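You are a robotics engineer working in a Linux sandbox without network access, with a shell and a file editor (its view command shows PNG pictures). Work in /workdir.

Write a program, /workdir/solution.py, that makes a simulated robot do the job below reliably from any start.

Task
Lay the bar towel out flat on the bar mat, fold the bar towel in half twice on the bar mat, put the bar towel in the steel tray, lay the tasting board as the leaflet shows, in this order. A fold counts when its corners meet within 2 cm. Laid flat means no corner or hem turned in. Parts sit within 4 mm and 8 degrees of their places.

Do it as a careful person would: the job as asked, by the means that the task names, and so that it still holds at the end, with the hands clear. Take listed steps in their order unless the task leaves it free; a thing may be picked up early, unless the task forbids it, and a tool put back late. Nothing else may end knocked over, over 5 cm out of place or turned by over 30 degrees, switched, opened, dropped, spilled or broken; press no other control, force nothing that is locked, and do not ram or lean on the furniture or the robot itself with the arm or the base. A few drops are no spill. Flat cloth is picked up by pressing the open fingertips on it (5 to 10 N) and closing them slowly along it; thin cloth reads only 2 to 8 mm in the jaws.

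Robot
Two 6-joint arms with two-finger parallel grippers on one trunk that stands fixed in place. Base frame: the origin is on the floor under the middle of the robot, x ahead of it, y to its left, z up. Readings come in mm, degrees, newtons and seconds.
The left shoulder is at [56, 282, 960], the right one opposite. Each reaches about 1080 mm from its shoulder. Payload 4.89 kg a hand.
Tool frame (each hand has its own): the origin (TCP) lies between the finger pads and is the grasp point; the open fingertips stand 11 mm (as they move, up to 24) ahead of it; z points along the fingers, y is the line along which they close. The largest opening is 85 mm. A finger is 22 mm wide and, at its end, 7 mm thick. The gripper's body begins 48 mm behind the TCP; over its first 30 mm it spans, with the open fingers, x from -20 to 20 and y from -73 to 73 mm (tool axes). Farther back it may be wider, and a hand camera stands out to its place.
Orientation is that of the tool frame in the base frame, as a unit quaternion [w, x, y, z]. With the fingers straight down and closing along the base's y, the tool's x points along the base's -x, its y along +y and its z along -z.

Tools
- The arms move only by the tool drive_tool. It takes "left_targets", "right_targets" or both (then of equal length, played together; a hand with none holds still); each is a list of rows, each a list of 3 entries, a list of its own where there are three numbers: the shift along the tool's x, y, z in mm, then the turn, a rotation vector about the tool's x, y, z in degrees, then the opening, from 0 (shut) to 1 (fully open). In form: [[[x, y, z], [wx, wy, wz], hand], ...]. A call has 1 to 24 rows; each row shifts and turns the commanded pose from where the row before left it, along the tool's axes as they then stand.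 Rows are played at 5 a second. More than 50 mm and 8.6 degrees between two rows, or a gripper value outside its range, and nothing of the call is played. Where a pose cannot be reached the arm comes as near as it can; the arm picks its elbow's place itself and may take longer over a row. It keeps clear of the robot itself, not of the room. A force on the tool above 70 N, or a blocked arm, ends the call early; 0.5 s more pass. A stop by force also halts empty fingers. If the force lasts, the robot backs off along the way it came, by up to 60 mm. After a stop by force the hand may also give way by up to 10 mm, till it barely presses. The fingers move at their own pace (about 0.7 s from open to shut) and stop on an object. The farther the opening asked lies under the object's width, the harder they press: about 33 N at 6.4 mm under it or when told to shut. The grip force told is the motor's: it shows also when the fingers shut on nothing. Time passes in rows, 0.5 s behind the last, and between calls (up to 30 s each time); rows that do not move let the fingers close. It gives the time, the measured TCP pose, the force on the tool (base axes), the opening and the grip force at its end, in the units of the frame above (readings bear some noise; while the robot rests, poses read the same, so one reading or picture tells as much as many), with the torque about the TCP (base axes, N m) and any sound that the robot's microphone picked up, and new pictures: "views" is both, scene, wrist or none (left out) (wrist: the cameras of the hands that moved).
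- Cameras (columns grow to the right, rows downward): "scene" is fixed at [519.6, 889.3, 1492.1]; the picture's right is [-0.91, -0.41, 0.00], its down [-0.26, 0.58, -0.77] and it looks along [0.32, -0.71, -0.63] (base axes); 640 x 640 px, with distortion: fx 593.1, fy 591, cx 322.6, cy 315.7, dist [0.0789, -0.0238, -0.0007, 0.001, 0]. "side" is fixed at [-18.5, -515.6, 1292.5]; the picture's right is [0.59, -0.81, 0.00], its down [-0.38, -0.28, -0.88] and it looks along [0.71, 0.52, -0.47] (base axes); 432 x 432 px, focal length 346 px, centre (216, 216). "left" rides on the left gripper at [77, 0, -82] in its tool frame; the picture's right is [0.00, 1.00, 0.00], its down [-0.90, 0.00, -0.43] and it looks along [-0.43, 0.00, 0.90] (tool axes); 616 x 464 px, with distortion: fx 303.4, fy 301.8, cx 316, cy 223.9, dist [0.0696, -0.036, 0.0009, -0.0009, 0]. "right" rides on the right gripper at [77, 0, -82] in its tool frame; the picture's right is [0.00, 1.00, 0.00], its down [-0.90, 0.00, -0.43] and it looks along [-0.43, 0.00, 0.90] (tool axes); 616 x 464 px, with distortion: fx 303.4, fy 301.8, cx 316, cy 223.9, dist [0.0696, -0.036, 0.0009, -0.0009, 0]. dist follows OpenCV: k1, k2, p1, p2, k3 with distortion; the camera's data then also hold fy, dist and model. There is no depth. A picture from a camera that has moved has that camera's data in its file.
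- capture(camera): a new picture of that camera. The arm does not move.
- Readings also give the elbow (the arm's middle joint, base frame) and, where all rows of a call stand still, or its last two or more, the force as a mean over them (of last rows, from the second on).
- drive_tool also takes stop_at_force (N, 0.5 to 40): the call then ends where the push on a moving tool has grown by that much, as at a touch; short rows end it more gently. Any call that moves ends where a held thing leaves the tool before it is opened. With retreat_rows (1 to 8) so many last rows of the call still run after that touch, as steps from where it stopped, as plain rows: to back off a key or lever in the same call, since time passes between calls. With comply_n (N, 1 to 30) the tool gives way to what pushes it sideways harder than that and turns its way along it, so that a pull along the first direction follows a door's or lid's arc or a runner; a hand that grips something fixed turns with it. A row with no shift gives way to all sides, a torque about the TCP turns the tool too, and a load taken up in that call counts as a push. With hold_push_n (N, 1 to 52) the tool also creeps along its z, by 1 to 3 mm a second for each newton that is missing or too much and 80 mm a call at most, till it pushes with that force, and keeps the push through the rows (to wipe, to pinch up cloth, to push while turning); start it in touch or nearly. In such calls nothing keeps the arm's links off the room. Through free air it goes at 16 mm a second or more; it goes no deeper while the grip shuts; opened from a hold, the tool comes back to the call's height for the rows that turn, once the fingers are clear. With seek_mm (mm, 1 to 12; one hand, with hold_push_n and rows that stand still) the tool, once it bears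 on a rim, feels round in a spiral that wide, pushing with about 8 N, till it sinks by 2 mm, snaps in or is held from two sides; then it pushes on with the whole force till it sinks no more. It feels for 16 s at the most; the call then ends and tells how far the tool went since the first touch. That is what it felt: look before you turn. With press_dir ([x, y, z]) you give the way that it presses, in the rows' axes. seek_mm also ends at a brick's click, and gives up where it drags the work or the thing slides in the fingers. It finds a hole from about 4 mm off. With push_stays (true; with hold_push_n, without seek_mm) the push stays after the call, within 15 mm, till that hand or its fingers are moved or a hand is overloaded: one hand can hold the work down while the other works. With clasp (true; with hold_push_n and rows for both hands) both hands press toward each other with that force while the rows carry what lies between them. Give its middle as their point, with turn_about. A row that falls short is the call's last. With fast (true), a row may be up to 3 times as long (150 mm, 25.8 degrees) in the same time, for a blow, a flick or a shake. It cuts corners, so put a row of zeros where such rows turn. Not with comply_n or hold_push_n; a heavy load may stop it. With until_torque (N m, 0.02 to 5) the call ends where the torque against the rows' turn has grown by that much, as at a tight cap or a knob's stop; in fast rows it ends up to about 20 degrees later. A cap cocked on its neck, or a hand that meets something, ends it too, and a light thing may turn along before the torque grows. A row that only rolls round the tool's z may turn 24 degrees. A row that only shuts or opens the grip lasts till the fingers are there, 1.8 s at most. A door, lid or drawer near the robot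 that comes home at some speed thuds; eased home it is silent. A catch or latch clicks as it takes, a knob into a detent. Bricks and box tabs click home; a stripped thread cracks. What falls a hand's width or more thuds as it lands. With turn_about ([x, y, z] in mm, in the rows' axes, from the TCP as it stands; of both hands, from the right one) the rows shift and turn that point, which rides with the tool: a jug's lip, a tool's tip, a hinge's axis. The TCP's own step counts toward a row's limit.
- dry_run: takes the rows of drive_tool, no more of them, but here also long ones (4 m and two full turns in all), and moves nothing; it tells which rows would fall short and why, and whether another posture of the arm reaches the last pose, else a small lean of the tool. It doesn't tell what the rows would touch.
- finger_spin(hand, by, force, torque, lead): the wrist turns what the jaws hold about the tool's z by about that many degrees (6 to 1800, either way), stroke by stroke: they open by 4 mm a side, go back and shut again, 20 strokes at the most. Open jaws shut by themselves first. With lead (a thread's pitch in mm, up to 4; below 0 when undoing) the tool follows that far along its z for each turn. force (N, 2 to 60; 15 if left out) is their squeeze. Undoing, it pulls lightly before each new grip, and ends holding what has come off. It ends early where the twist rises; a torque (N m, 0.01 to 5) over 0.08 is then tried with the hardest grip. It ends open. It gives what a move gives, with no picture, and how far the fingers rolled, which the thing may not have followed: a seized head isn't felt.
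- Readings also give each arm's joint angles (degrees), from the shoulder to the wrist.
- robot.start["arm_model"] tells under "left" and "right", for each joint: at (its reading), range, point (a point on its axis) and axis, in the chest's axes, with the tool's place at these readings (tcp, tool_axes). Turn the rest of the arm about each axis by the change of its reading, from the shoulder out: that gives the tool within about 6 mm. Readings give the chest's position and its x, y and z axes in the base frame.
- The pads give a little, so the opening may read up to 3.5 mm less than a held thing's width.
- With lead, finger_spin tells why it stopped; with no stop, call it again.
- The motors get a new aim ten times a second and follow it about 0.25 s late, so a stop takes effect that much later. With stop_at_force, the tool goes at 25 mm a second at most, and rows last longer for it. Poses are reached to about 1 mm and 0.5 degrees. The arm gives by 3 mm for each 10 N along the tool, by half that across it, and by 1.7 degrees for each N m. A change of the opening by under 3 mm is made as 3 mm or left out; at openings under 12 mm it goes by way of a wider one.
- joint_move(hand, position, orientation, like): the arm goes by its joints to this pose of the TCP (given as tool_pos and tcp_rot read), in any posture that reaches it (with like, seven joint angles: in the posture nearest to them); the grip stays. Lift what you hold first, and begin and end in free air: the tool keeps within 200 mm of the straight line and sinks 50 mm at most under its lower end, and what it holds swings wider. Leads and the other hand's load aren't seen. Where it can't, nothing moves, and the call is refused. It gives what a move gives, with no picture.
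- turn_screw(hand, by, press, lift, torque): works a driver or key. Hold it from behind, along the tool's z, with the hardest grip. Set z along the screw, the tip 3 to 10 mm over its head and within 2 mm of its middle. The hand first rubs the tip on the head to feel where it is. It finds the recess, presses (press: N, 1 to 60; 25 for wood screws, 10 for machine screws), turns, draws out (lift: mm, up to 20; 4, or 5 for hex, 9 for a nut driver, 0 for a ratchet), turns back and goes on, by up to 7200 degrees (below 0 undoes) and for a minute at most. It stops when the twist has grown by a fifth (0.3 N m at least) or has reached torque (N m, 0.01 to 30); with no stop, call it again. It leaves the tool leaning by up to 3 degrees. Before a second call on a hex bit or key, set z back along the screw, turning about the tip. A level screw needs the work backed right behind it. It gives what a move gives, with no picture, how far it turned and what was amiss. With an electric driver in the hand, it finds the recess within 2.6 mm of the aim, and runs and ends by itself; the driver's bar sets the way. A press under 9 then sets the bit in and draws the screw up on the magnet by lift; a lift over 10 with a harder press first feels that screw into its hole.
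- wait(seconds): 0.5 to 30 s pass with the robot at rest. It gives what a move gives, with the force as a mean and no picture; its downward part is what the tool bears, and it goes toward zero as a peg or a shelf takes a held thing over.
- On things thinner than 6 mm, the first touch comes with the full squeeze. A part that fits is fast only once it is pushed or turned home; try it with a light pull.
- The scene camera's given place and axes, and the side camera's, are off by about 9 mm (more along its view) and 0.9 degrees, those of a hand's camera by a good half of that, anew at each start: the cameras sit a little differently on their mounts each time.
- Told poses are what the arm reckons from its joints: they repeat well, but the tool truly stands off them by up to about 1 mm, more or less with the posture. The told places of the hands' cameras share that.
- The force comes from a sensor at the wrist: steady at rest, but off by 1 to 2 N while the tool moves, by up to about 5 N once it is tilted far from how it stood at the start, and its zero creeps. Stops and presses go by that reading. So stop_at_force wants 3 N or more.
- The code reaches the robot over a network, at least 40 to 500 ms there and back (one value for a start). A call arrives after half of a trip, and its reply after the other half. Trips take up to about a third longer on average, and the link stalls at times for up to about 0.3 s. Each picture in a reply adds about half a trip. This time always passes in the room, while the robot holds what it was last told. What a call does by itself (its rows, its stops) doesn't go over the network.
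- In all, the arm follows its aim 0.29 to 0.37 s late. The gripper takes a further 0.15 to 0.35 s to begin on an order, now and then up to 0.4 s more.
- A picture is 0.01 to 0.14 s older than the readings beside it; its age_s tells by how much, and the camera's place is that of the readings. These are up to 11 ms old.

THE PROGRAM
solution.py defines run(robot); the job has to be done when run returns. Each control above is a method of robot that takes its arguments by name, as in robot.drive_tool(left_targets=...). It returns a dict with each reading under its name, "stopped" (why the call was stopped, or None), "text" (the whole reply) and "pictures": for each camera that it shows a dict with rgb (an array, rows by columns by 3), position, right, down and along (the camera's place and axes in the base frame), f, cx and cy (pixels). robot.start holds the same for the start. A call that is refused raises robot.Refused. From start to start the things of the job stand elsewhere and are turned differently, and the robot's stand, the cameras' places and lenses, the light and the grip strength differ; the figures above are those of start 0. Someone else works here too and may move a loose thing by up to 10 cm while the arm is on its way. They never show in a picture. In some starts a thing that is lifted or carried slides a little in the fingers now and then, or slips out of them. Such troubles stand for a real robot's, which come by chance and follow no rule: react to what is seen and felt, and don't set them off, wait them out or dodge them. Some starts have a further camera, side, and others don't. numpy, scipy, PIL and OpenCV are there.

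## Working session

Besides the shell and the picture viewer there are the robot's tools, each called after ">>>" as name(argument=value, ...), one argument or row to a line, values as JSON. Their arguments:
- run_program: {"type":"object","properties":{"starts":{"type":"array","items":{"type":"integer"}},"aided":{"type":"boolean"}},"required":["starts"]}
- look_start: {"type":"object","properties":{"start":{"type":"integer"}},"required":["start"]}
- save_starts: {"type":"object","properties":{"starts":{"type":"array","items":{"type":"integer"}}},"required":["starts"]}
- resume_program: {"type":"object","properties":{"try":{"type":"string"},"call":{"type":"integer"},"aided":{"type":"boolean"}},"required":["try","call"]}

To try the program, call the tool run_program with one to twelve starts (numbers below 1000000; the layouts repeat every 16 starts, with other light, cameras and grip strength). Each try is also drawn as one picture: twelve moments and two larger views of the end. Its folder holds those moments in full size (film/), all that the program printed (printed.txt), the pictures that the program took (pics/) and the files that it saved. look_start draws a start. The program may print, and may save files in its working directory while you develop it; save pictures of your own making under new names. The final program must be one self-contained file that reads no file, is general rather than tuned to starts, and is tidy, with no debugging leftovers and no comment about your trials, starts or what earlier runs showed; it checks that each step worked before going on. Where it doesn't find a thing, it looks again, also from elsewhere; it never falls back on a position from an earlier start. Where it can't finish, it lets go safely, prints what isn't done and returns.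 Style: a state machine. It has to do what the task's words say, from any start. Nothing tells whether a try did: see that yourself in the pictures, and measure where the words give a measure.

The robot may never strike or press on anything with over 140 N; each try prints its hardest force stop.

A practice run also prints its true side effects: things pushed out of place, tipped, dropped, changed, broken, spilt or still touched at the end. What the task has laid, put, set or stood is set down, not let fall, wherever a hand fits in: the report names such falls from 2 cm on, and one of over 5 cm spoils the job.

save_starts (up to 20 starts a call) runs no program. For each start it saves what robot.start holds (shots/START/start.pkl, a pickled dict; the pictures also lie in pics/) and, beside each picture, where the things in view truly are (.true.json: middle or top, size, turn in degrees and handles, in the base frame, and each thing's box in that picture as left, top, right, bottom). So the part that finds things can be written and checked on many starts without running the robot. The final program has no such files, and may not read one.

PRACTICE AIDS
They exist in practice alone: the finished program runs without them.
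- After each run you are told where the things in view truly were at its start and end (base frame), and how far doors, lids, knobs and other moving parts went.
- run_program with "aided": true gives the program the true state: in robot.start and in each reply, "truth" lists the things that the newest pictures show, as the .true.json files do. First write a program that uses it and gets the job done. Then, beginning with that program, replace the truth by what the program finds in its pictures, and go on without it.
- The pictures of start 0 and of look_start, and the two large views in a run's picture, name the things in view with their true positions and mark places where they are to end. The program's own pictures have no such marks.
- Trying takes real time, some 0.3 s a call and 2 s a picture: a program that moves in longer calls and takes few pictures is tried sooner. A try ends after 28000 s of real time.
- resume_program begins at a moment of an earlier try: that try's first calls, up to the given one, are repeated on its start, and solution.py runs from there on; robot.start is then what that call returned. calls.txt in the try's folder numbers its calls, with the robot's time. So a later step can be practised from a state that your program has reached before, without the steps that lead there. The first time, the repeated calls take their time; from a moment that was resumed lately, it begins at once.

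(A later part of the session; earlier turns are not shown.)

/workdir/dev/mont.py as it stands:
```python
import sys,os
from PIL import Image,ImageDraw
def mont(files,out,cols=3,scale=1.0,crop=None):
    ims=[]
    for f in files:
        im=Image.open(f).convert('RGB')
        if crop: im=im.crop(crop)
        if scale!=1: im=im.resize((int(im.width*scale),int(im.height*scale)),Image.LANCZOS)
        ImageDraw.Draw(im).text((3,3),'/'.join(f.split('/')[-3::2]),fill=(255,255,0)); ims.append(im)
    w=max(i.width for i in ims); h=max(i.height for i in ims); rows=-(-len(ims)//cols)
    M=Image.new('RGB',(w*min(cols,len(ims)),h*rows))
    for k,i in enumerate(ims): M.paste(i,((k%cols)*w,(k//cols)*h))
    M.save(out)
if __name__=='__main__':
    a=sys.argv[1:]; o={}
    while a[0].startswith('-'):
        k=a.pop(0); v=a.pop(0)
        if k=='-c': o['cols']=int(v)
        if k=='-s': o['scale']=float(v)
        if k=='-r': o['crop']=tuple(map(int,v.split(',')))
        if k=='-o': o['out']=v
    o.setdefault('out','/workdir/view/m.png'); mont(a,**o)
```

>>> run_program(
  starts=[4,10,13,14],
  aided=true,
)

```text
start 4: the program ran to its end; ended at 31 s after 15 calls; force stops 0; side effects: bar towel is still touched; picture: runs/003_start4/film.png
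truly, at the start (base frame, mm): bar towel middle [945.0, -341.0, 761.0], its own corners [[885.0, -362.0, 741.0], [950.0, -431.0, 759.0], [985.0, -422.0, 744.0], [872.0, -274.0, 741.0]], 20% lying open; bar mat top [800.0, -10.0, 744.0], turned -90.0 degrees; towel tray top [725.0, -375.0, 744.0], turned -90.0 degrees; yellow taster glass middle [920.0, 331.0, 776.0], turned -107.0 degrees; yellow name block middle [828.0, 399.0, 756.0], turned -109.0 degrees; red taster glass middle [842.0, 567.0, 776.0], turned -74.0 degrees; red name block middle [860.0, 258.0, 756.0], turned -106.0 degrees; black taster glass middle [928.0, 248.0, 776.0], turned -95.0 degrees; black name block middle [842.0, 496.0, 756.0], turned -120.0 degrees; blue taster glass middle [892.0, 417.0, 776.0], turned -96.0 degrees; blue name block middle [795.0, 243.0, 756.0], turned -109.0 degrees; tasting board middle [705.0, 370.0, 755.0], turned -90.0 degrees; steel tray middle [725.0, -375.0, 751.0], turned -90.0 degrees
truly, at the end (base frame, mm): bar towel middle [759.0, -35.0, 898.0], its own corners [[757.0, -170.0, 746.0], [705.0, 47.0, 745.0], [758.0, 108.0, 1051.0], [759.0, -122.0, 1038.0]], 14% lying open; bar mat top [800.0, -10.0, 744.0], turned -90.0 degrees; towel tray top [725.0, -375.0, 744.0], turned -90.0 degrees; yellow taster glass middle [920.0, 331.0, 776.0], turned -107.0 degrees; yellow name block middle [828.0, 399.0, 756.0], turned -109.0 degrees; red taster glass middle [842.0, 567.0, 776.0], turned -74.0 degrees; red name block middle [860.0, 258.0, 756.0], turned -106.0 degrees; black taster glass middle [928.0, 248.0, 776.0], turned -95.0 degrees; black name block middle [842.0, 496.0, 756.0], turned -120.0 degrees; blue taster glass middle [892.0, 417.0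, 776.0], turned -96.0 degrees; blue name block middle [795.0, 243.0, 756.0], turned -109.0 degrees; steel tray middle [725.0, -375.0, 751.0], turned -90.0 degrees; tasting board middle [705.0, 370.0, 755.0], turned -90.0 degrees; leaflet middle [1080.0, 300.0, 873.0], turned -87.0 degrees
5.3 g0.0 | r [880.1, -285.3, 765.2] F[1.1, -0.3, 5.5] o2.5 g20.2
     {'centre': [943.0, -341.0, 760.0], 'top_z': 802.0, 'own_corners': [[885.0, -362.0, 741.0], [950.0, -431.0, 759.0], [990.0, -421.0, 743.0], [879.0, -285.0, 742.0]], 'lies_open': 0.19}
hang t 16.6 | l [599.5, 110.3, 929.9] F[2.0, -1.8, 1.1] o85.3 g0.1 | r [719.6, -89.7, 1165.6] F[0.4, 0.2, -0.8] o2.5 g19.7
     {'centre': [742.0, -95.0, 955.0], 'top_z': 1157.0, 'own_corners': [[717.0, -75.0, 849.0], [767.0, -149.0, 768.0], [659.0, -115.0, 932.0], [718.0, -89.0, 1142.0]], 'lies_open': 0.15}
ang -157.33986626661638 -77.66013373338365
turned t 20.5 | l [599.4, 110.4, 929.9] F[1.8, -1.8, 1.3] o85.3 g0.0 | r [719.4, -89.4, 1165.8] F[-0.2, 0.7, 0.1] o2.5 g19.9
     {'centre': [715.0, -111.0, 955.0], 'top_z': 1157.0, 'own_corners': [[743.0, -93.0, 848.0], [661.0, -118.0, 768.0], [703.0, -41.0, 928.0], [720.0, -89.0, 1143.0]], 'lies_open': 0.15}
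pre t 22.1 | l [661.2, 19.3, 946.4] F[1.7, -1.5, 1.0] o51.1 g0.2 | r [719.5, -89.7, 1165.8] F[-0.6, 0.2, -0.6] o2.5 g19.8
     {'centre': [718.0, -113.0, 955.0], 'top_z': 1157.0, 'own_corners': [[739.0, -86.0, 849.0], [669.0, -138.0, 768.0], [685.0, -49.0, 929.0], [720.0, -89.0, 1143.0]], 'lies_open': 0.14}
at t 23.3 | l [699.3, -37.1, 933.4] F[1.6, -1.3, 1.2] o51.1 g0.1 | r [719.6, -89.8, 1165.7] F[0.0, 0.9, -0.8] o2.5 g19.5
     {'centre': [717.0, -112.0, 955.0], 'top_z': 1157.0, 'own_corners': [[742.0, -89.0, 848.0], [663.0, -127.0, 768.0], [695.0, -44.0, 929.0], [720.0, -89.0, 1143.0]], 'lies_open': 0.15}
shut t 25.5 | l [699.2, -37.0, 933.3] F[1.5, -1.4, 1.0] o2.2 g19.8 | r [719.6, -89.6, 1165.7] F[-0.5, 1.0, -0.5] o2.5 g19.6
     {'centre': [715.0, -113.0, 955.0], 'top_z': 1157.0, 'own_corners': [[742.0, -94.0, 848.0], [659.0, -124.0, 769.0], [703.0, -44.0, 927.0], [720.0, -89.0, 1143.0]], 'lies_open': 0.15}
spread t 28.5 | l [759.0, 105.2, 1061.0] F[0.7, -14.8, -0.3] o1.4 g20.1 | r [758.7, -125.4, 1060.9] F[0.3, 14.4, 0.9] o2.5 g19.7
     {'centre': [751.0, -42.0, 898.0], 'top_z': 1056.0, 'own_corners': [[734.0, -177.0, 745.0], [706.0, 44.0, 745.0], [759.0, 101.0, 1051.0], [759.0, -124.0, 1038.0]], 'lies_open': 0.13}
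pull t 29.9 | l [758.3, 113.3, 1061.7] F[0.7, -19.1, -0.3] o1.4 g20.1 | r [758.5, -123.6, 1060.9] F[-0.1, 18.9, 0.8] o2.5 g19.8
     {'centre': [760.0, -36.0, 898.0], 'top_z': 1057.0, 'own_corners': [[756.0, -171.0, 746.0], [705.0, 47.0, 745.0], [758.0, 108.0, 1052.0], [759.0, -122.0, 1038.0]], 'lies_open': 0.14}
real 186.9762077331543

start 10: the program ran to its end; ended at 54 s after 19 calls; force stops 0; side effects: none; picture: runs/003_start10/film.png
truly, at the start (base frame, mm): bar towel middle [945.0, -341.0, 761.0], its own corners [[885.0, -362.0, 741.0], [950.0, -431.0, 759.0], [985.0, -422.0, 744.0], [872.0, -274.0, 741.0]], 20% lying open; bar mat top [800.0, -10.0, 744.0], turned -90.0 degrees; towel tray top [725.0, -375.0, 744.0], turned -90.0 degrees; yellow taster glass middle [900.0, 346.0, 776.0], turned -101.0 degrees; yellow name block middle [801.0, 421.0, 756.0], turned -84.0 degrees; red taster glass middle [908.0, 506.0, 776.0], turned -63.0 degrees; red name block middle [789.0, 228.0, 756.0], turned -92.0 degrees; black taster glass middle [902.0, 275.0, 776.0], turned -85.0 degrees; black name block middle [835.0, 509.0, 756.0], turned -66.0 degrees; blue taster glass middle [881.0, 413.0, 776.0], turned -88.0 degrees; blue name block middle [801.0, 350.0, 756.0], turned -64.0 degrees; tasting board middle [705.0, 370.0, 755.0], turned -90.0 degrees; steel tray middle [725.0, -375.0, 751.0], turned -90.0 degrees
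truly, at the end (base frame, mm): bar towel middle [736.0, -11.0, 752.0], its own corners [[798.0, -21.0, 746.0], [679.0, 166.0, 764.0], [773.0, -97.0, 758.0], [795.0, -103.0, 745.0]], 55% lying open; bar mat top [800.0, -10.0, 744.0], turned -90.0 degrees; towel tray top [725.0, -375.0, 744.0], turned -90.0 degrees; yellow taster glass middle [900.0, 346.0, 776.0], turned -101.0 degrees; yellow name block middle [801.0, 421.0, 756.0], turned -84.0 degrees; red taster glass middle [908.0, 506.0, 776.0], turned -63.0 degrees; red name block middle [789.0, 228.0, 756.0], turned -92.0 degrees; black taster glass middle [902.0, 275.0, 776.0], turned -85.0 degrees; black name block middle [835.0, 509.0, 756.0], turned -66.0 degrees; blue taster glass middle [881.0, 413.0, 776.0], turned -88.0 degrees; blue name block middle [801.0, 350.0, 756.0], turned -64.0 degrees; tasting board middle [705.0, 370.0, 755.0], turned -90.0 degrees
 803.0, 'own_corners': [[885.0, -362.0, 741.0], [950.0, -431.0, 759.0], [989.0, -421.0, 743.0], [878.0, -286.0, 741.0]], 'lies_open': 0.19}
hang t 19.9 | l [600.4, 299.7, 999.9] F[-0.2, 0.2, -0.3] o85.3 g0.1 | r [928.7, -129.9, 1130.3] F[-0.3, -0.8, 0.0] o2.1 g32.4
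     {'centre': [957.0, -140.0, 927.0], 'top_z': 1126.0, 'own_corners': [[946.0, -111.0, 821.0], [964.0, -206.0, 745.0], [872.0, -125.0, 902.0], [935.0, -130.0, 1106.0]], 'lies_open': 0.16}
laid t 25.1 | l [600.4, 299.3, 999.9] F[0.2, 0.4, -0.5] o85.3 g0.1 | r [639.2, 97.6, 791.4] F[0.5, -0.4, -0.1] o2.1 g31.9
     {'centre': [796.0, -24.0, 760.0], 'top_z': 787.0, 'own_corners': [[873.0, -55.0, 745.0], [887.0, -178.0, 747.0], [753.0, -40.0, 745.0], [637.0, 97.0, 767.0]], 'lies_open': 0.45}
look t 30.0 | l [600.5, 299.1, 999.9] F[0.4, 0.4, -0.3] o85.3 g0.2 | r [744.6, -48.9, 1115.3] F[-0.5, 0.3, -0.4] o85.3 g0.0
     {'centre': [796.0, -25.0, 758.0], 'top_z': 786.0, 'own_corners': [[873.0, -55.0, 745.0], [887.0, -178.0, 747.0], [753.0, -40.0, 745.0], [641.0, 99.0, 745.0]], 'lies_open': 0.45}
STOPPED stopped in row 4 (right hand): the force on the tool changed by as much as was asked; the commanded pose now lies on the row's line, as far along as the tool got
pinch t 39.0 | l [600.3, 299.4, 999.9] F[-0.3, 0.1, -0.5] o85.3 g0.0 | r [880.4, -166.5, 769.7] F[-1.6, 3.7, 5.4] o2.1 g28.7
     {'centre': [797.0, -28.0, 758.0], 'top_z': 787.0, 'own_corners': [[873.0, -55.0, 745.0], [886.0, -168.0, 746.0], [753.0, -40.0, 745.0], [640.0, 92.0, 745.0]], 'lies_open': 0.46}
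hang t 42.5 | l [600.5, 299.3, 999.8] F[-0.2, -0.1, -0.6] o85.3 g0.0 | r [800.8, -187.7, 1127.3] F[0.3, 0.4, -0.9] o2.1 g29.4
     {'centre': [806.0, -185.0, 912.0], 'top_z': 1112.0, 'own_corners': [[820.0, -233.0, 902.0], [807.0, -189.0, 1104.0], [814.0, -222.0, 816.0], [793.0, -101.0, 745.0]], 'lies_open': 0.18}
laid t 48.8 | l [600.4, 299.4, 999.8] F[0.0, 0.1, -0.6] o85.3 g0.0 | r [680.1, 159.6, 788.8] F[-0.1, 0.0, 0.1] o2.1 g28.5
     {'centre': [736.0, -10.0, 753.0], 'top_z': 778.0, 'own_corners': [[798.0, -21.0, 746.0], [686.0, 158.0, 765.0], [773.0, -97.0, 758.0], [795.0, -103.0, 745.0]], 'lies_open': 0.54}
look t 53.8 | l [600.4, 299.2, 999.9] F[0.1, -0.5, -0.2] o85.3 g0.1 | r [744.3, -49.9, 1115.6] F[-0.2, 0.3, -0.5] o84.8 g0.1
     {'centre': [736.0, -11.0, 752.0], 'top_z': 774.0, 'own_corners': [[798.0, -21.0, 746.0], [679.0, 166.0, 764.0], [773.0, -97.0, 758.0], [795.0, -103.0, 745.0]], 'lies_open': 0.55}
real 293.4992275238037

start 13: the program ran to its end; ended at 48 s after 20 calls; force stops 0; side effects: none; picture: runs/003_start13/film.png
truly, at the start (base frame, mm): bar towel middle [945.0, -341.0, 761.0], its own corners [[885.0, -362.0, 741.0], [950.0, -431.0, 759.0], [985.0, -422.0, 744.0], [872.0, -274.0, 741.0]], 20% lying open; bar mat top [800.0, -10.0, 744.0], turned -90.0 degrees; towel tray top [725.0, -375.0, 744.0], turned -90.0 degrees; yellow taster glass middle [900.0, 335.0, 776.0], turned -126.0 degrees; yellow name block middle [820.0, 411.0, 756.0], turned -96.0 degrees; red taster glass middle [930.0, 533.0, 776.0], turned -77.0 degrees; red name block middle [791.0, 242.0, 756.0], turned -110.0 degrees; black taster glass middle [901.0, 232.0, 776.0], turned -109.0 degrees; black name block middle [945.0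, 445.0, 756.0], turned -102.0 degrees; blue taster glass middle [892.0, 411.0, 776.0], turned -95.0 degrees; blue name block middle [806.0, 337.0, 756.0], turned -87.0 degrees; tasting board middle [705.0, 370.0, 755.0], turned -90.0 degrees; steel tray middle [725.0, -375.0, 751.0], turned -90.0 degrees
truly, at the end (base frame, mm): bar towel middle [757.0, -15.0, 757.0], its own corners [[800.0, -96.0, 745.0], [804.0, -157.0, 747.0], [734.0, -56.0, 745.0], [682.0, 164.0, 747.0]], 35% lying open; bar mat top [800.0, -10.0, 744.0], turned -90.0 degrees; towel tray top [725.0, -375.0, 744.0], turned -90.0 degrees; yellow taster glass middle [900.0, 335.0, 776.0], turned -126.0 degrees; yellow name block middle [820.0, 411.0, 756.0], turned -96.0 degrees; red taster glass middle [930.0, 533.0, 776.0], turned -77.0 degrees; red name block middle [791.0, 242.0, 756.0], turned -110.0 degrees; black taster glass middle [901.0, 232.0, 776.0], turned -109.0 degrees; black name block middle [945.0, 445.0, 756.0], turned -102.0 degrees; blue taster glass middle [892.0, 411.0, 776.0], turned -95.0 degrees; blue name block middle [806.0, 337.0, 756.0], turned -87.0 degrees; tasting board middle [705.0, 370.0, 755.0], turned -90.0 degrees
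_corners': [[885.0, -362.0, 741.0], [950.0, -431.0, 759.0], [990.0, -421.0, 743.0], [877.0, -285.0, 741.0]], 'lies_open': 0.19}
hang t 14.8 | l [599.8, 299.8, 1000.3] F[-0.8, -0.1, -0.7] o85.1 g0.0 | r [800.0, -189.7, 1130.3] F[-0.1, 0.1, 0.1] o2.3 g26.6
     {'centre': [825.0, -185.0, 925.0], 'top_z': 1123.0, 'own_corners': [[805.0, -184.0, 817.0], [879.0, -197.0, 745.0], [743.0, -247.0, 903.0], [797.0, -189.0, 1107.0]], 'lies_open': 0.16}
laid t 20.8 | l [599.8, 299.8, 1000.3] F[-0.8, 0.2, -0.9] o85.1 g0.0 | r [679.3, 160.3, 788.7] F[0.1, -0.6, 0.3] o2.3 g27.3
     {'centre': [758.0, -15.0, 759.0], 'top_z': 788.0, 'own_corners': [[800.0, -96.0, 745.0], [804.0, -158.0, 748.0], [734.0, -55.0, 745.0], [676.0, 161.0, 766.0]], 'lies_open': 0.35}
look t 25.4 | l [600.0, 299.8, 1000.2] F[0.7, 0.4, -0.8] o85.1 g0.1 | r [745.1, -49.9, 1115.0] F[-0.3, 0.0, -0.1] o85.1 g0.0
     {'centre': [757.0, -15.0, 757.0], 'top_z': 787.0, 'own_corners': [[800.0, -96.0, 745.0], [804.0, -158.0, 748.0], [734.0, -56.0, 745.0], [681.0, 171.0, 756.0]], 'lies_open': 0.35}
STOPPED stopped in row 4 (right hand): the force on the tool changed by as much as was asked; the commanded pose now lies on the row's line, as far along as the tool got
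pinch t 33.9 | l [599.7, 299.8, 1000.4] F[-0.4, -0.4, -0.4] o85.1 g0.0 | r [799.4, -146.3, 768.4] F[-0.1, 1.7, 6.0] o0.0 g22.3
     {'centre': [757.0, -15.0, 757.0], 'top_z': 785.0, 'own_corners': [[800.0, -96.0, 745.0], [803.0, -154.0, 745.0], [734.0, -56.0, 745.0], [681.0, 171.0, 756.0]], 'lies_open': 0.35}
hang t 37.2 | l [599.9, 299.7, 1000.3] F[-0.3, -0.7, 0.2] o85.1 g0.0 | r [801.7, -189.6, 1126.7] F[-0.4, 0.3, -0.4] o0.0 g22.2
     {'centre': [757.0, -15.0, 757.0], 'top_z': 786.0, 'own_corners': [[800.0, -96.0, 745.0], [804.0, -157.0, 747.0], [734.0, -56.0, 745.0], [681.0, 171.0, 756.0]], 'lies_open': 0.35}
laid t 43.3 | l [599.8, 299.8, 1000.3] F[-0.1, -0.8, -0.2] o85.1 g0.1 | r [679.7, 159.2, 790.6] F[-0.1, -0.2, -0.2] o0.0 g22.4
     {'centre': [757.0, -15.0, 757.0], 'top_z': 786.0, 'own_corners': [[800.0, -96.0, 745.0], [804.0, -157.0, 747.0], [734.0, -56.0, 745.0], [688.0, 171.0, 745.0]], 'lies_open': 0.35}
look t 48.1 | l [600.0, 299.6, 1000.2] F[-0.2, -1.0, -0.1] o85.1 g0.1 | r [744.5, -50.3, 1115.1] F[-0.2, 0.4, -0.4] o85.1 g0.0
     {'centre': [757.0, -15.0, 757.0], 'top_z': 786.0, 'own_corners': [[800.0, -96.0, 745.0], [804.0, -157.0, 747.0], [734.0, -56.0, 745.0], [682.0, 164.0, 747.0]], 'lies_open': 0.35}
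real 220.76091980934143

start 14: the program ran to its end; ended at 34 s after 20 calls; force stops 0; side effects: bar towel is still touched; picture: runs/003_start14/film.png
truly, at the start (base frame, mm): bar towel middle [945.0, -341.0, 761.0], its own corners [[885.0, -362.0, 741.0], [950.0, -431.0, 759.0], [985.0, -422.0, 744.0], [872.0, -274.0, 741.0]], 20% lying open; bar mat top [800.0, -10.0, 744.0], turned -90.0 degrees; towel tray top [725.0, -375.0, 744.0], turned -90.0 degrees; yellow taster glass middle [914.0, 320.0, 776.0], turned -91.0 degrees; yellow name block middle [810.0, 396.0, 756.0], turned -79.0 degrees; red taster glass middle [912.0, 545.0, 776.0], turned -81.0 degrees; red name block middle [857.0, 290.0, 756.0], turned -104.0 degrees; black taster glass middle [921.0, 257.0, 776.0], turned -91.0 degrees; black name block middle [795.0, 516.0, 756.0], turned -79.0 degrees; blue taster glass middle [911.0, 400.0, 776.0], turned -94.0 degrees; blue name block middle [808.0, 289.0, 756.0], turned -110.0 degrees; steel tray middle [725.0, -375.0, 751.0], turned -90.0 degrees; tasting board middle [705.0, 370.0, 755.0], turned -90.0 degrees
truly, at the end (base frame, mm): bar towel middle [749.0, -136.0, 853.0], its own corners [[781.0, -225.0, 748.0], [679.0, -43.0, 748.0], [778.0, -125.0, 813.0], [760.0, -128.0, 1035.0]], 19% lying open; bar mat top [800.0, -10.0, 744.0], turned -90.0 degrees; towel tray top [725.0, -375.0, 744.0], turned -90.0 degrees; yellow taster glass middle [914.0, 320.0, 776.0], turned -91.0 degrees; yellow name block middle [810.0, 396.0, 756.0], turned -79.0 degrees; red taster glass middle [912.0, 545.0, 776.0], turned -81.0 degrees; red name block middle [857.0, 290.0, 756.0], turned -104.0 degrees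; black taster glass middle [921.0, 257.0, 776.0], turned -91.0 degrees; black name block middle [795.0, 516.0, 756.0], turned -79.0 degrees; blue taster glass middle [911.0, 400.0, 776.0], turned -94.0 degrees; blue name block middle [808.0, 289.0, 756.0], turned -110.0 degrees; tasting board middle [705.0, 370.0, 755.0], turned -90.0 degrees; steel tray middle [725.0, -375.0, 751.0], turned -90.0 degrees
18.0, 954.0], 'top_z': 1156.0, 'own_corners': [[738.0, -91.0, 847.0], [667.0, -143.0, 768.0], [676.0, -77.0, 926.0], [720.0, -89.0, 1142.0]], 'lies_open': 0.14}
STOPPED stopped in row 12 (left hand): the held thing left the tool; the commanded pose is now the measured one
spread t 27.7 | l [760.0, 111.0, 1059.1] F[0.1, -0.2, -0.7] o0.0 g17.2 | r [760.1, -129.7, 1059.0] F[0.2, 0.3, 0.1] o2.6 g22.6
     {'centre': [753.0, -133.0, 854.0], 'top_z': 1049.0, 'own_corners': [[776.0, -225.0, 749.0], [679.0, -43.0, 748.0], [781.0, -55.0, 826.0], [760.0, -128.0, 1035.0]], 'lies_open': 0.19}
pull t 28.8 | l [759.7, 121.2, 1059.1] F[-0.1, 0.1, -0.5] o0.0 g17.1 | r [760.0, -129.7, 1059.0] F[-0.2, 0.1, 0.1] o2.6 g22.3
     {'centre': [750.0, -137.0, 853.0], 'top_z': 1050.0, 'own_corners': [[781.0, -225.0, 748.0], [679.0, -43.0, 748.0], [777.0, -124.0, 813.0], [760.0, -128.0, 1035.0]], 'lies_open': 0.19}
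pull t 29.8 | l [759.9, 130.7, 1059.2] F[0.0, -1.0, -0.2] o0.0 g16.9 | r [760.1, -129.6, 1059.1] F[0.0, 0.1, 0.3] o2.6 g23.3
     {'centre': [749.0, -136.0, 853.0], 'top_z': 1050.0, 'own_corners': [[781.0, -225.0, 748.0], [679.0, -43.0, 748.0], [778.0, -125.0, 813.0], [760.0, -128.0, 1035.0]], 'lies_open': 0.19}
pull t 30.7 | l [759.8, 141.1, 1059.1] F[-0.1, -0.3, -0.3] o0.0 g16.9 | r [760.0, -129.6, 1059.0] F[-0.2, 0.3, 0.2] o2.6 g22.8
     {'centre': [751.0, -136.0, 853.0], 'top_z': 1050.0, 'own_corners': [[781.0, -225.0, 748.0], [679.0, -43.0, 748.0], [777.0, -125.0, 813.0], [760.0, -128.0, 1035.0]], 'lies_open': 0.19}
pull t 31.6 | l [759.8, 151.0, 1058.9] F[0.5, -0.2, 0.1] o0.0 g16.6 | r [760.0, -129.6, 1059.1] F[0.0, 0.2, 0.2] o2.6 g22.5
     {'centre': [750.0, -136.0, 853.0], 'top_z': 1050.0, 'own_corners': [[781.0, -225.0, 748.0], [679.0, -43.0, 748.0], [778.0, -125.0, 813.0], [760.0, -128.0, 1035.0]], 'lies_open': 0.19}
pull t 32.5 | l [759.6, 161.4, 1058.8] F[0.0, -0.7, -0.3] o0.0 g16.7 | r [760.0, -129.7, 1059.1] F[-0.1, 0.3, 0.1] o2.6 g22.6
     {'centre': [750.0, -136.0, 853.0], 'top_z': 1050.0, 'own_corners': [[781.0, -225.0, 748.0], [679.0, -43.0, 748.0], [778.0, -125.0, 813.0], [760.0, -128.0, 1036.0]], 'lies_open': 0.19}
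pull t 33.4 | l [759.7, 170.7, 1059.0] F[0.4, -0.4, -0.4] o0.0 g17.1 | r [760.0, -129.7, 1059.0] F[-0.1, 0.0, 0.1] o2.6 g22.4
     {'centre': [750.0, -136.0, 853.0], 'top_z': 1050.0, 'own_corners': [[781.0, -225.0, 748.0], [679.0, -43.0, 748.0], [777.0, -125.0, 813.0], [760.0, -128.0, 1035.0]], 'lies_open': 0.19}
real 210.08022212982178
```

```bash
cd /workdir; for d in runs/*start{4,10,13,14}; do echo $d; stat -c '%y' $d/solution.py $d/printed.txt; cut -c1-260 $d/printed.txt | sed 's/\.0\b//g'; done
```

```text
runs/003_start4
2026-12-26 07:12:41.494777867 +0000
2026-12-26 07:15:49.381232939 +0000
STOPPED stopped in row 3 (right hand): the force on the tool changed by as much as was asked; the commanded pose now lies on the row's line, as far along as the tool got
pinch t 10.3 | l [599.8, 300, 1000.4] F[0.2, -0.5, 0] o85.3 g0 | r [880.1, -285.3, 765.2] F[1.1, -0.3, 5.5] o2.5 g20.2
     {'centre': [943, -341, 760], 'top_z': 802, 'own_corners': [[885, -362, 741], [950, -431, 759], [990, -421, 743], [879, -285, 742]], 'lies_open': 0.19}
hang t 16.6 | l [599.5, 110.3, 929.9] F[2, -1.8, 1.1] o85.3 g0.1 | r [719.6, -89.7, 1165.6] F[0.4, 0.2, -0.8] o2.5 g19.7
     {'centre': [742, -95, 955], 'top_z': 1157, 'own_corners': [[717, -75, 849], [767, -149, 768], [659, -115, 932], [718, -89, 1142]], 'lies_open': 0.15}
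ang -157.33986626661638 -77.66013373338365
turned t 20.5 | l [599.4, 110.4, 929.9] F[1.8, -1.8, 1.3] o85.3 g0 | r [719.4, -89.4, 1165.8] F[-0.2, 0.7, 0.1] o2.5 g19.9
     {'centre': [715, -111, 955], 'top_z': 1157, 'own_corners': [[743, -93, 848], [661, -118, 768], [703, -41, 928], [720, -89, 1143]], 'lies_open': 0.15}
pre t 22.1 | l [661.2, 19.3, 946.4] F[1.7, -1.5, 1] o51.1 g0.2 | r [719.5, -89.7, 1165.8] F[-0.6, 0.2, -0.6] o2.5 g19.8
     {'centre': [718, -113, 955], 'top_z': 1157, 'own_corners': [[739, -86, 849], [669, -138, 768], [685, -49, 929], [720, -89, 1143]], 'lies_open': 0.14}
at t 23.3 | l [699.3, -37.1, 933.4] F[1.6, -1.3, 1.2] o51.1 g0.1 | r [719.6, -89.8, 1165.7] F[0, 0.9, -0.8] o2.5 g19.5
     {'centre': [717, -112, 955], 'top_z': 1157, 'own_corners': [[742, -89, 848], [663, -127, 768], [695, -44, 929], [720, -89, 1143]], 'lies_open': 0.15}
shut t 25.5 | l [699.2, -37, 933.3] F[1.5, -1.4, 1] o2.2 g19.8 | r [719.6, -89.6, 1165.7] F[-0.5, 1, -0.5] o2.5 g19.6
     {'centre': [715, -113, 955], 'top_z': 1157, 'own_corners': [[742, -94, 848], [659, -124, 769], [703, -44, 927], [720, -89, 1143]], 'lies_open': 0.15}
spread t 28.5 | l [759, 105.2, 1061] F[0.7, -14.8, -0.3] o1.4 g20.1 | r [758.7, -125.4, 1060.9] F[0.3, 14.4, 0.9] o2.5 g19.7
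     {'centre': [751, -42, 898], 'top_z': 1056, 'own_corners': [[734, -177, 745], [706, 44, 745], [759, 101, 1051], [759, -124, 1038]], 'lies_open': 0.13}
pull t 29.9 | l [758.3, 113.3, 1061.7] F[0.7, -19.1, -0.3] o1.4 g20.1 | r [758.5, -123.6, 1060.9] F[-0.1, 18.9, 0.8] o2.5 g19.8
     {'centre': [760, -36, 898], 'top_z': 1057, 'own_corners': [[756, -171, 746], [705, 47, 745], [758, 108, 1052], [759, -122, 1038]], 'lies_open': 0.14}
real 186.9762077331543
runs/003_start10
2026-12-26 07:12:43.034151433 +0000
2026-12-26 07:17:37.385228325 +0000
STOPPED stopped in row 4 (right hand): the force on the tool changed by as much as was asked; the commanded pose now lies on the row's line, as far along as the tool got
pinch t 14.6 | l [600.3, 299.4, 1000] F[0.3, 0.2, -0.4] o85.3 g0 | r [880.2, -285.4, 765.4] F[0.9, -0.1, 6.6] o2.1 g31.9
     {'centre': [944, -341, 761], 'top_z': 803, 'own_corners': [[885, -362, 741], [950, -431, 759], [989, -421, 743], [878, -286, 741]], 'lies_open': 0.19}
hang t 19.9 | l [600.4, 299.7, 999.9] F[-0.2, 0.2, -0.3] o85.3 g0.1 | r [928.7, -129.9, 1130.3] F[-0.3, -0.8, 0] o2.1 g32.4
     {'centre': [957, -140, 927], 'top_z': 1126, 'own_corners': [[946, -111, 821], [964, -206, 745], [872, -125, 902], [935, -130, 1106]], 'lies_open': 0.16}
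laid t 25.1 | l [600.4, 299.3, 999.9] F[0.2, 0.4, -0.5] o85.3 g0.1 | r [639.2, 97.6, 791.4] F[0.5, -0.4, -0.1] o2.1 g31.9
     {'centre': [796, -24, 760], 'top_z': 787, 'own_corners': [[873, -55, 745], [887, -178, 747], [753, -40, 745], [637, 97, 767]], 'lies_open': 0.45}
look t 30 | l [600.5, 299.1, 999.9] F[0.4, 0.4, -0.3] o85.3 g0.2 | r [744.6, -48.9, 1115.3] F[-0.5, 0.3, -0.4] o85.3 g0
     {'centre': [796, -25, 758], 'top_z': 786, 'own_corners': [[873, -55, 745], [887, -178, 747], [753, -40, 745], [641, 99, 745]], 'lies_open': 0.45}
STOPPED stopped in row 4 (right hand): the force on the tool changed by as much as was asked; the commanded pose now lies on the row's line, as far along as the tool got
pinch t 39 | l [600.3, 299.4, 999.9] F[-0.3, 0.1, -0.5] o85.3 g0 | r [880.4, -166.5, 769.7] F[-1.6, 3.7, 5.4] o2.1 g28.7
     {'centre': [797, -28, 758], 'top_z': 787, 'own_corners': [[873, -55, 745], [886, -168, 746], [753, -40, 745], [640, 92, 745]], 'lies_open': 0.46}
hang t 42.5 | l [600.5, 299.3, 999.8] F[-0.2, -0.1, -0.6] o85.3 g0 | r [800.8, -187.7, 1127.3] F[0.3, 0.4, -0.9] o2.1 g29.4
     {'centre': [806, -185, 912], 'top_z': 1112, 'own_corners': [[820, -233, 902], [807, -189, 1104], [814, -222, 816], [793, -101, 745]], 'lies_open': 0.18}
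laid t 48.8 | l [600.4, 299.4, 999.8] F[0, 0.1, -0.6] o85.3 g0 | r [680.1, 159.6, 788.8] F[-0.1, 0, 0.1] o2.1 g28.5
     {'centre': [736, -10, 753], 'top_z': 778, 'own_corners': [[798, -21, 746], [686, 158, 765], [773, -97, 758], [795, -103, 745]], 'lies_open': 0.54}
look t 53.8 | l [600.4, 299.2, 999.9] F[0.1, -0.5, -0.2] o85.3 g0.1 | r [744.3, -49.9, 1115.6] F[-0.2, 0.3, -0.5] o84.8 g0.1
     {'centre': [736, -11, 752], 'top_z': 774, 'own_corners': [[798, -21, 746], [679, 166, 764], [773, -97, 758], [795, -103, 745]], 'lies_open': 0.55}
real 293.4992275238037
runs/003_start13
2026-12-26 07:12:45.631641527 +0000
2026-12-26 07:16:27.145231326 +0000
STOPPED stopped in row 4 (right hand): the force on the tool changed by as much as was asked; the commanded pose now lies on the row's line, as far along as the tool got
pinch t 10.2 | l [599.7, 299.8, 1000.4] F[-0.7, -0.1, -0.4] o85.1 g0 | r [879.8, -285.8, 764.2] F[1, -1.2, 5.9] o2.3 g26.8
     {'centre': [943, -341, 761], 'top_z': 802, 'own_corners': [[885, -362, 741], [950, -431, 759], [990, -421, 743], [877, -285, 741]], 'lies_open': 0.19}
hang t 14.8 | l [599.8, 299.8, 1000.3] F[-0.8, -0.1, -0.7] o85.1 g0 | r [800, -189.7, 1130.3] F[-0.1, 0.1, 0.1] o2.3 g26.6
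     {'centre': [825, -185, 925], 'top_z': 1123, 'own_corners': [[805, -184, 817], [879, -197, 745], [743, -247, 903], [797, -189, 1107]], 'lies_open': 0.16}
laid t 20.8 | l [599.8, 299.8, 1000.3] F[-0.8, 0.2, -0.9] o85.1 g0 | r [679.3, 160.3, 788.7] F[0.1, -0.6, 0.3] o2.3 g27.3
     {'centre': [758, -15, 759], 'top_z': 788, 'own_corners': [[800, -96, 745], [804, -158, 748], [734, -55, 745], [676, 161, 766]], 'lies_open': 0.35}
look t 25.4 | l [600, 299.8, 1000.2] F[0.7, 0.4, -0.8] o85.1 g0.1 | r [745.1, -49.9, 1115] F[-0.3, 0, -0.1] o85.1 g0
     {'centre': [757, -15, 757], 'top_z': 787, 'own_corners': [[800, -96, 745], [804, -158, 748], [734, -56, 745], [681, 171, 756]], 'lies_open': 0.35}
STOPPED stopped in row 4 (right hand): the force on the tool changed by as much as was asked; the commanded pose now lies on the row's line, as far along as the tool got
pinch t 33.9 | l [599.7, 299.8, 1000.4] F[-0.4, -0.4, -0.4] o85.1 g0 | r [799.4, -146.3, 768.4] F[-0.1, 1.7, 6] o0 g22.3
     {'centre': [757, -15, 757], 'top_z': 785, 'own_corners': [[800, -96, 745], [803, -154, 745], [734, -56, 745], [681, 171, 756]], 'lies_open': 0.35}
hang t 37.2 | l [599.9, 299.7, 1000.3] F[-0.3, -0.7, 0.2] o85.1 g0 | r [801.7, -189.6, 1126.7] F[-0.4, 0.3, -0.4] o0 g22.2
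     {'centre': [757, -15, 757], 'top_z': 786, 'own_corners': [[800, -96, 745], [804, -157, 747], [734, -56, 745], [681, 171, 756]], 'lies_open': 0.35}
laid t 43.3 | l [599.8, 299.8, 1000.3] F[-0.1, -0.8, -0.2] o85.1 g0.1 | r [679.7, 159.2, 790.6] F[-0.1, -0.2, -0.2] o0 g22.4
     {'centre': [757, -15, 757], 'top_z': 786, 'own_corners': [[800, -96, 745], [804, -157, 747], [734, -56, 745], [688, 171, 745]], 'lies_open': 0.35}
look t 48.1 | l [600, 299.6, 1000.2] F[-0.2, -1, -0.1] o85.1 g0.1 | r [744.5, -50.3, 1115.1] F[-0.2, 0.4, -0.4] o85.1 g0
     {'centre': [757, -15, 757], 'top_z': 786, 'own_corners': [[800, -96, 745], [804, -157, 747], [734, -56, 745], [682, 164, 747]], 'lies_open': 0.35}
real 220.76091980934143
runs/003_start14
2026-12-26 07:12:43.855246863 +0000
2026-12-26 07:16:14.737231856 +0000
STOPPED stopped in row 4 (right hand): the force on the tool changed by as much as was asked; the commanded pose now lies on the row's line, as far along as the tool got
pinch t 9.6 | l [599.4, 299.5, 1000.3] F[-0.3, -0.1, 0.5] o85.1 g0.1 | r [881.1, -285.2, 765.6] F[0.4, -1.1, 6.9] o2.6 g23.2
     {'centre': [943, -341, 760], 'top_z': 802, 'own_corners': [[885, -362, 741], [950, -431, 759], [990, -421, 743], [879, -285, 742]], 'lies_open': 0.19}
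hang t 15.8 | l [599.6, 109.7, 930.1] F[3.5, -0.3, -2.2] o85.1 g0 | r [719.4, -91.1, 1165.1] F[0, -0.7, -0.6] o2.6 g22.9
     {'centre': [743, -96, 953], 'top_z': 1156, 'own_corners': [[716, -78, 847], [772, -147, 767], [664, -125, 930], [718, -91, 1142]], 'lies_open': 0.15}
ang -148.53697944143377 -86.4630205585662
turned t 19.9 | l [599.6, 109.7, 930.2] F[3.4, -0.1, -2.2] o85.1 g0.1 | r [719, -91.2, 1165] F[-0.2, -0.6, -0.5] o2.6 g23.4
     {'centre': [719, -116, 954], 'top_z': 1156, 'own_corners': [[728, -84, 848], [679, -158, 767], [667, -63, 928], [719, -89, 1141]], 'lies_open': 0.15}
pre t 21.3 | l [625.2, -2.1, 945.9] F[3.2, 0, -2.2] o51.2 g0.1 | r [719, -91.3, 1164.9] F[0.2, -0.1, -0.2] o2.6 g22.7
     {'centre': [717, -117, 953], 'top_z': 1155, 'own_corners': [[739, -94, 846], [665, -137, 767], [688, -54, 925], [719, -90, 1141]], 'lies_open': 0.15}
at t 22.4 | l [664.1, -59.4, 934.3] F[3.2, -0.5, -2.1] o51.2 g0.1 | r [719, -91.2, 1165.2] F[0, -0.6, -0.1] o2.6 g22.3
     {'centre': [719, -116, 954], 'top_z': 1156, 'own_corners': [[731, -85, 848], [679, -153, 767], [671, -62, 927], [719, -89, 1142]], 'lies_open': 0.15}
shut t 24.6 | l [664.1, -59.2, 934.1] F[3, -0.4, -2] o1.6 g22.8 | r [719.1, -90.9, 1165.6] F[0.1, -1.1, -0.2] o2.6 g22.5
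     {'centre': [717, -118, 954], 'top_z': 1156, 'own_corners': [[738, -91, 847], [667, -143, 768], [676, -77, 926], [720, -89, 1142]], 'lies_open': 0.14}
STOPPED stopped in row 12 (left hand): the held thing left the tool; the commanded pose is now the measured one
spread t 27.7 | l [760, 111, 1059.1] F[0.1, -0.2, -0.7] o0 g17.2 | r [760.1, -129.7, 1059] F[0.2, 0.3, 0.1] o2.6 g22.6
     {'centre': [753, -133, 854], 'top_z': 1049, 'own_corners': [[776, -225, 749], [679, -43, 748], [781, -55, 826], [760, -128, 1035]], 'lies_open': 0.19}
pull t 28.8 | l [759.7, 121.2, 1059.1] F[-0.1, 0.1, -0.5] o0 g17.1 | r [760, -129.7, 1059] F[-0.2, 0.1, 0.1] o2.6 g22.3
     {'centre': [750, -137, 853], 'top_z': 1050, 'own_corners': [[781, -225, 748], [679, -43, 748], [777, -124, 813], [760, -128, 1035]], 'lies_open': 0.19}
pull t 29.8 | l [759.9, 130.7, 1059.2] F[0, -1, -0.2] o0 g16.9 | r [760.1, -129.6, 1059.1] F[0, 0.1, 0.3] o2.6 g23.3
     {'centre': [749, -136, 853], 'top_z': 1050, 'own_corners': [[781, -225, 748], [679, -43, 748], [778, -125, 813], [760, -128, 1035]], 'lies_open': 0.19}
pull t 30.7 | l [759.8, 141.1, 1059.1] F[-0.1, -0.3, -0.3] o0 g16.9 | r [760, -129.6, 1059] F[-0.2, 0.3, 0.2] o2.6 g22.8
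     {'centre': [751, -136, 853], 'top_z': 1050, 'own_corners': [[781, -225, 748], [679, -43, 748], [777, -125, 813], [760, -128, 1035]], 'lies_open': 0.19}
pull t 31.6 | l [759.8, 151, 1058.9] F[0.5, -0.2, 0.1] o0 g16.6 | r [760, -129.6, 1059.1] F[0, 0.2, 0.2] o2.6 g22.5
     {'centre': [750, -136, 853], 'top_z': 1050, 'own_corners': [[781, -225, 748], [679, -43, 748], [778, -125, 813], [760, -128, 1035]], 'lies_open': 0.19}
pull t 32.5 | l [759.6, 161.4, 1058.8] F[0, -0.7, -0.3] o0 g16.7 | r [760, -129.7, 1059.1] F[-0.1, 0.3, 0.1] o2.6 g22.6
     {'centre': [750, -136, 853], 'top_z': 1050, 'own_corners': [[781, -225, 748], [679, -43, 748], [778, -125, 813], [760, -128, 1036]], 'lies_open': 0.19}
pull t 33.4 | l [759.7, 170.7, 1059] F[0.4, -0.4, -0.4] o0 g17.1 | r [760, -129.7, 1059] F[-0.1, 0, 0.1] o2.6 g22.4
     {'centre': [750, -136, 853], 'top_z': 1050, 'own_corners': [[781, -225, 748], [679, -43, 748], [777, -125, 813], [760, -128, 1035]], 'lies_open': 0.19}
real 210.08022212982178
```

```bash
cd /workdir; ls runs/003_start4/pics/*.png runs/003_start10/pics/*.png runs/003_start13/pics/*.png | grep -v 000_ | sed 's/runs.003_//;s/pics.//;s/.png//' | tr '\n' ' '
```

```text
start10/009_scene start10/013_right start10/013_scene start10/019_right start10/019_scene start10/024_right start10/024_scene start13/009_scene start13/014_right start13/014_scene start13/020_right start13/020_scene start13/025_right start13/025_scene start4/009_left start4/009_right start4/009_scene start4/010_left start4/010_right start4/010_scene start4/011_left start4/012_left start4/013_left start4/014_left start4/014_right start4/014_scene start4/015_side start4/017_left start4/017_right start4/017_scene 
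```

```bash
cd /workdir; P=runs/003_start; python3 dev/mont.py -s 0.9 ${P}10/pics/013_right.png ${P}10/pics/024_right.png ${P}13/pics/014_right.png ${P}4/pics/009_left.png ${P}4/pics/010_left.png ${P}4/pics/011_left.png ${P}4/pics/010_right.png ${P}4/pics/017_right.png ${P}4/pics/015_side.png
```

```text
(no output)
```

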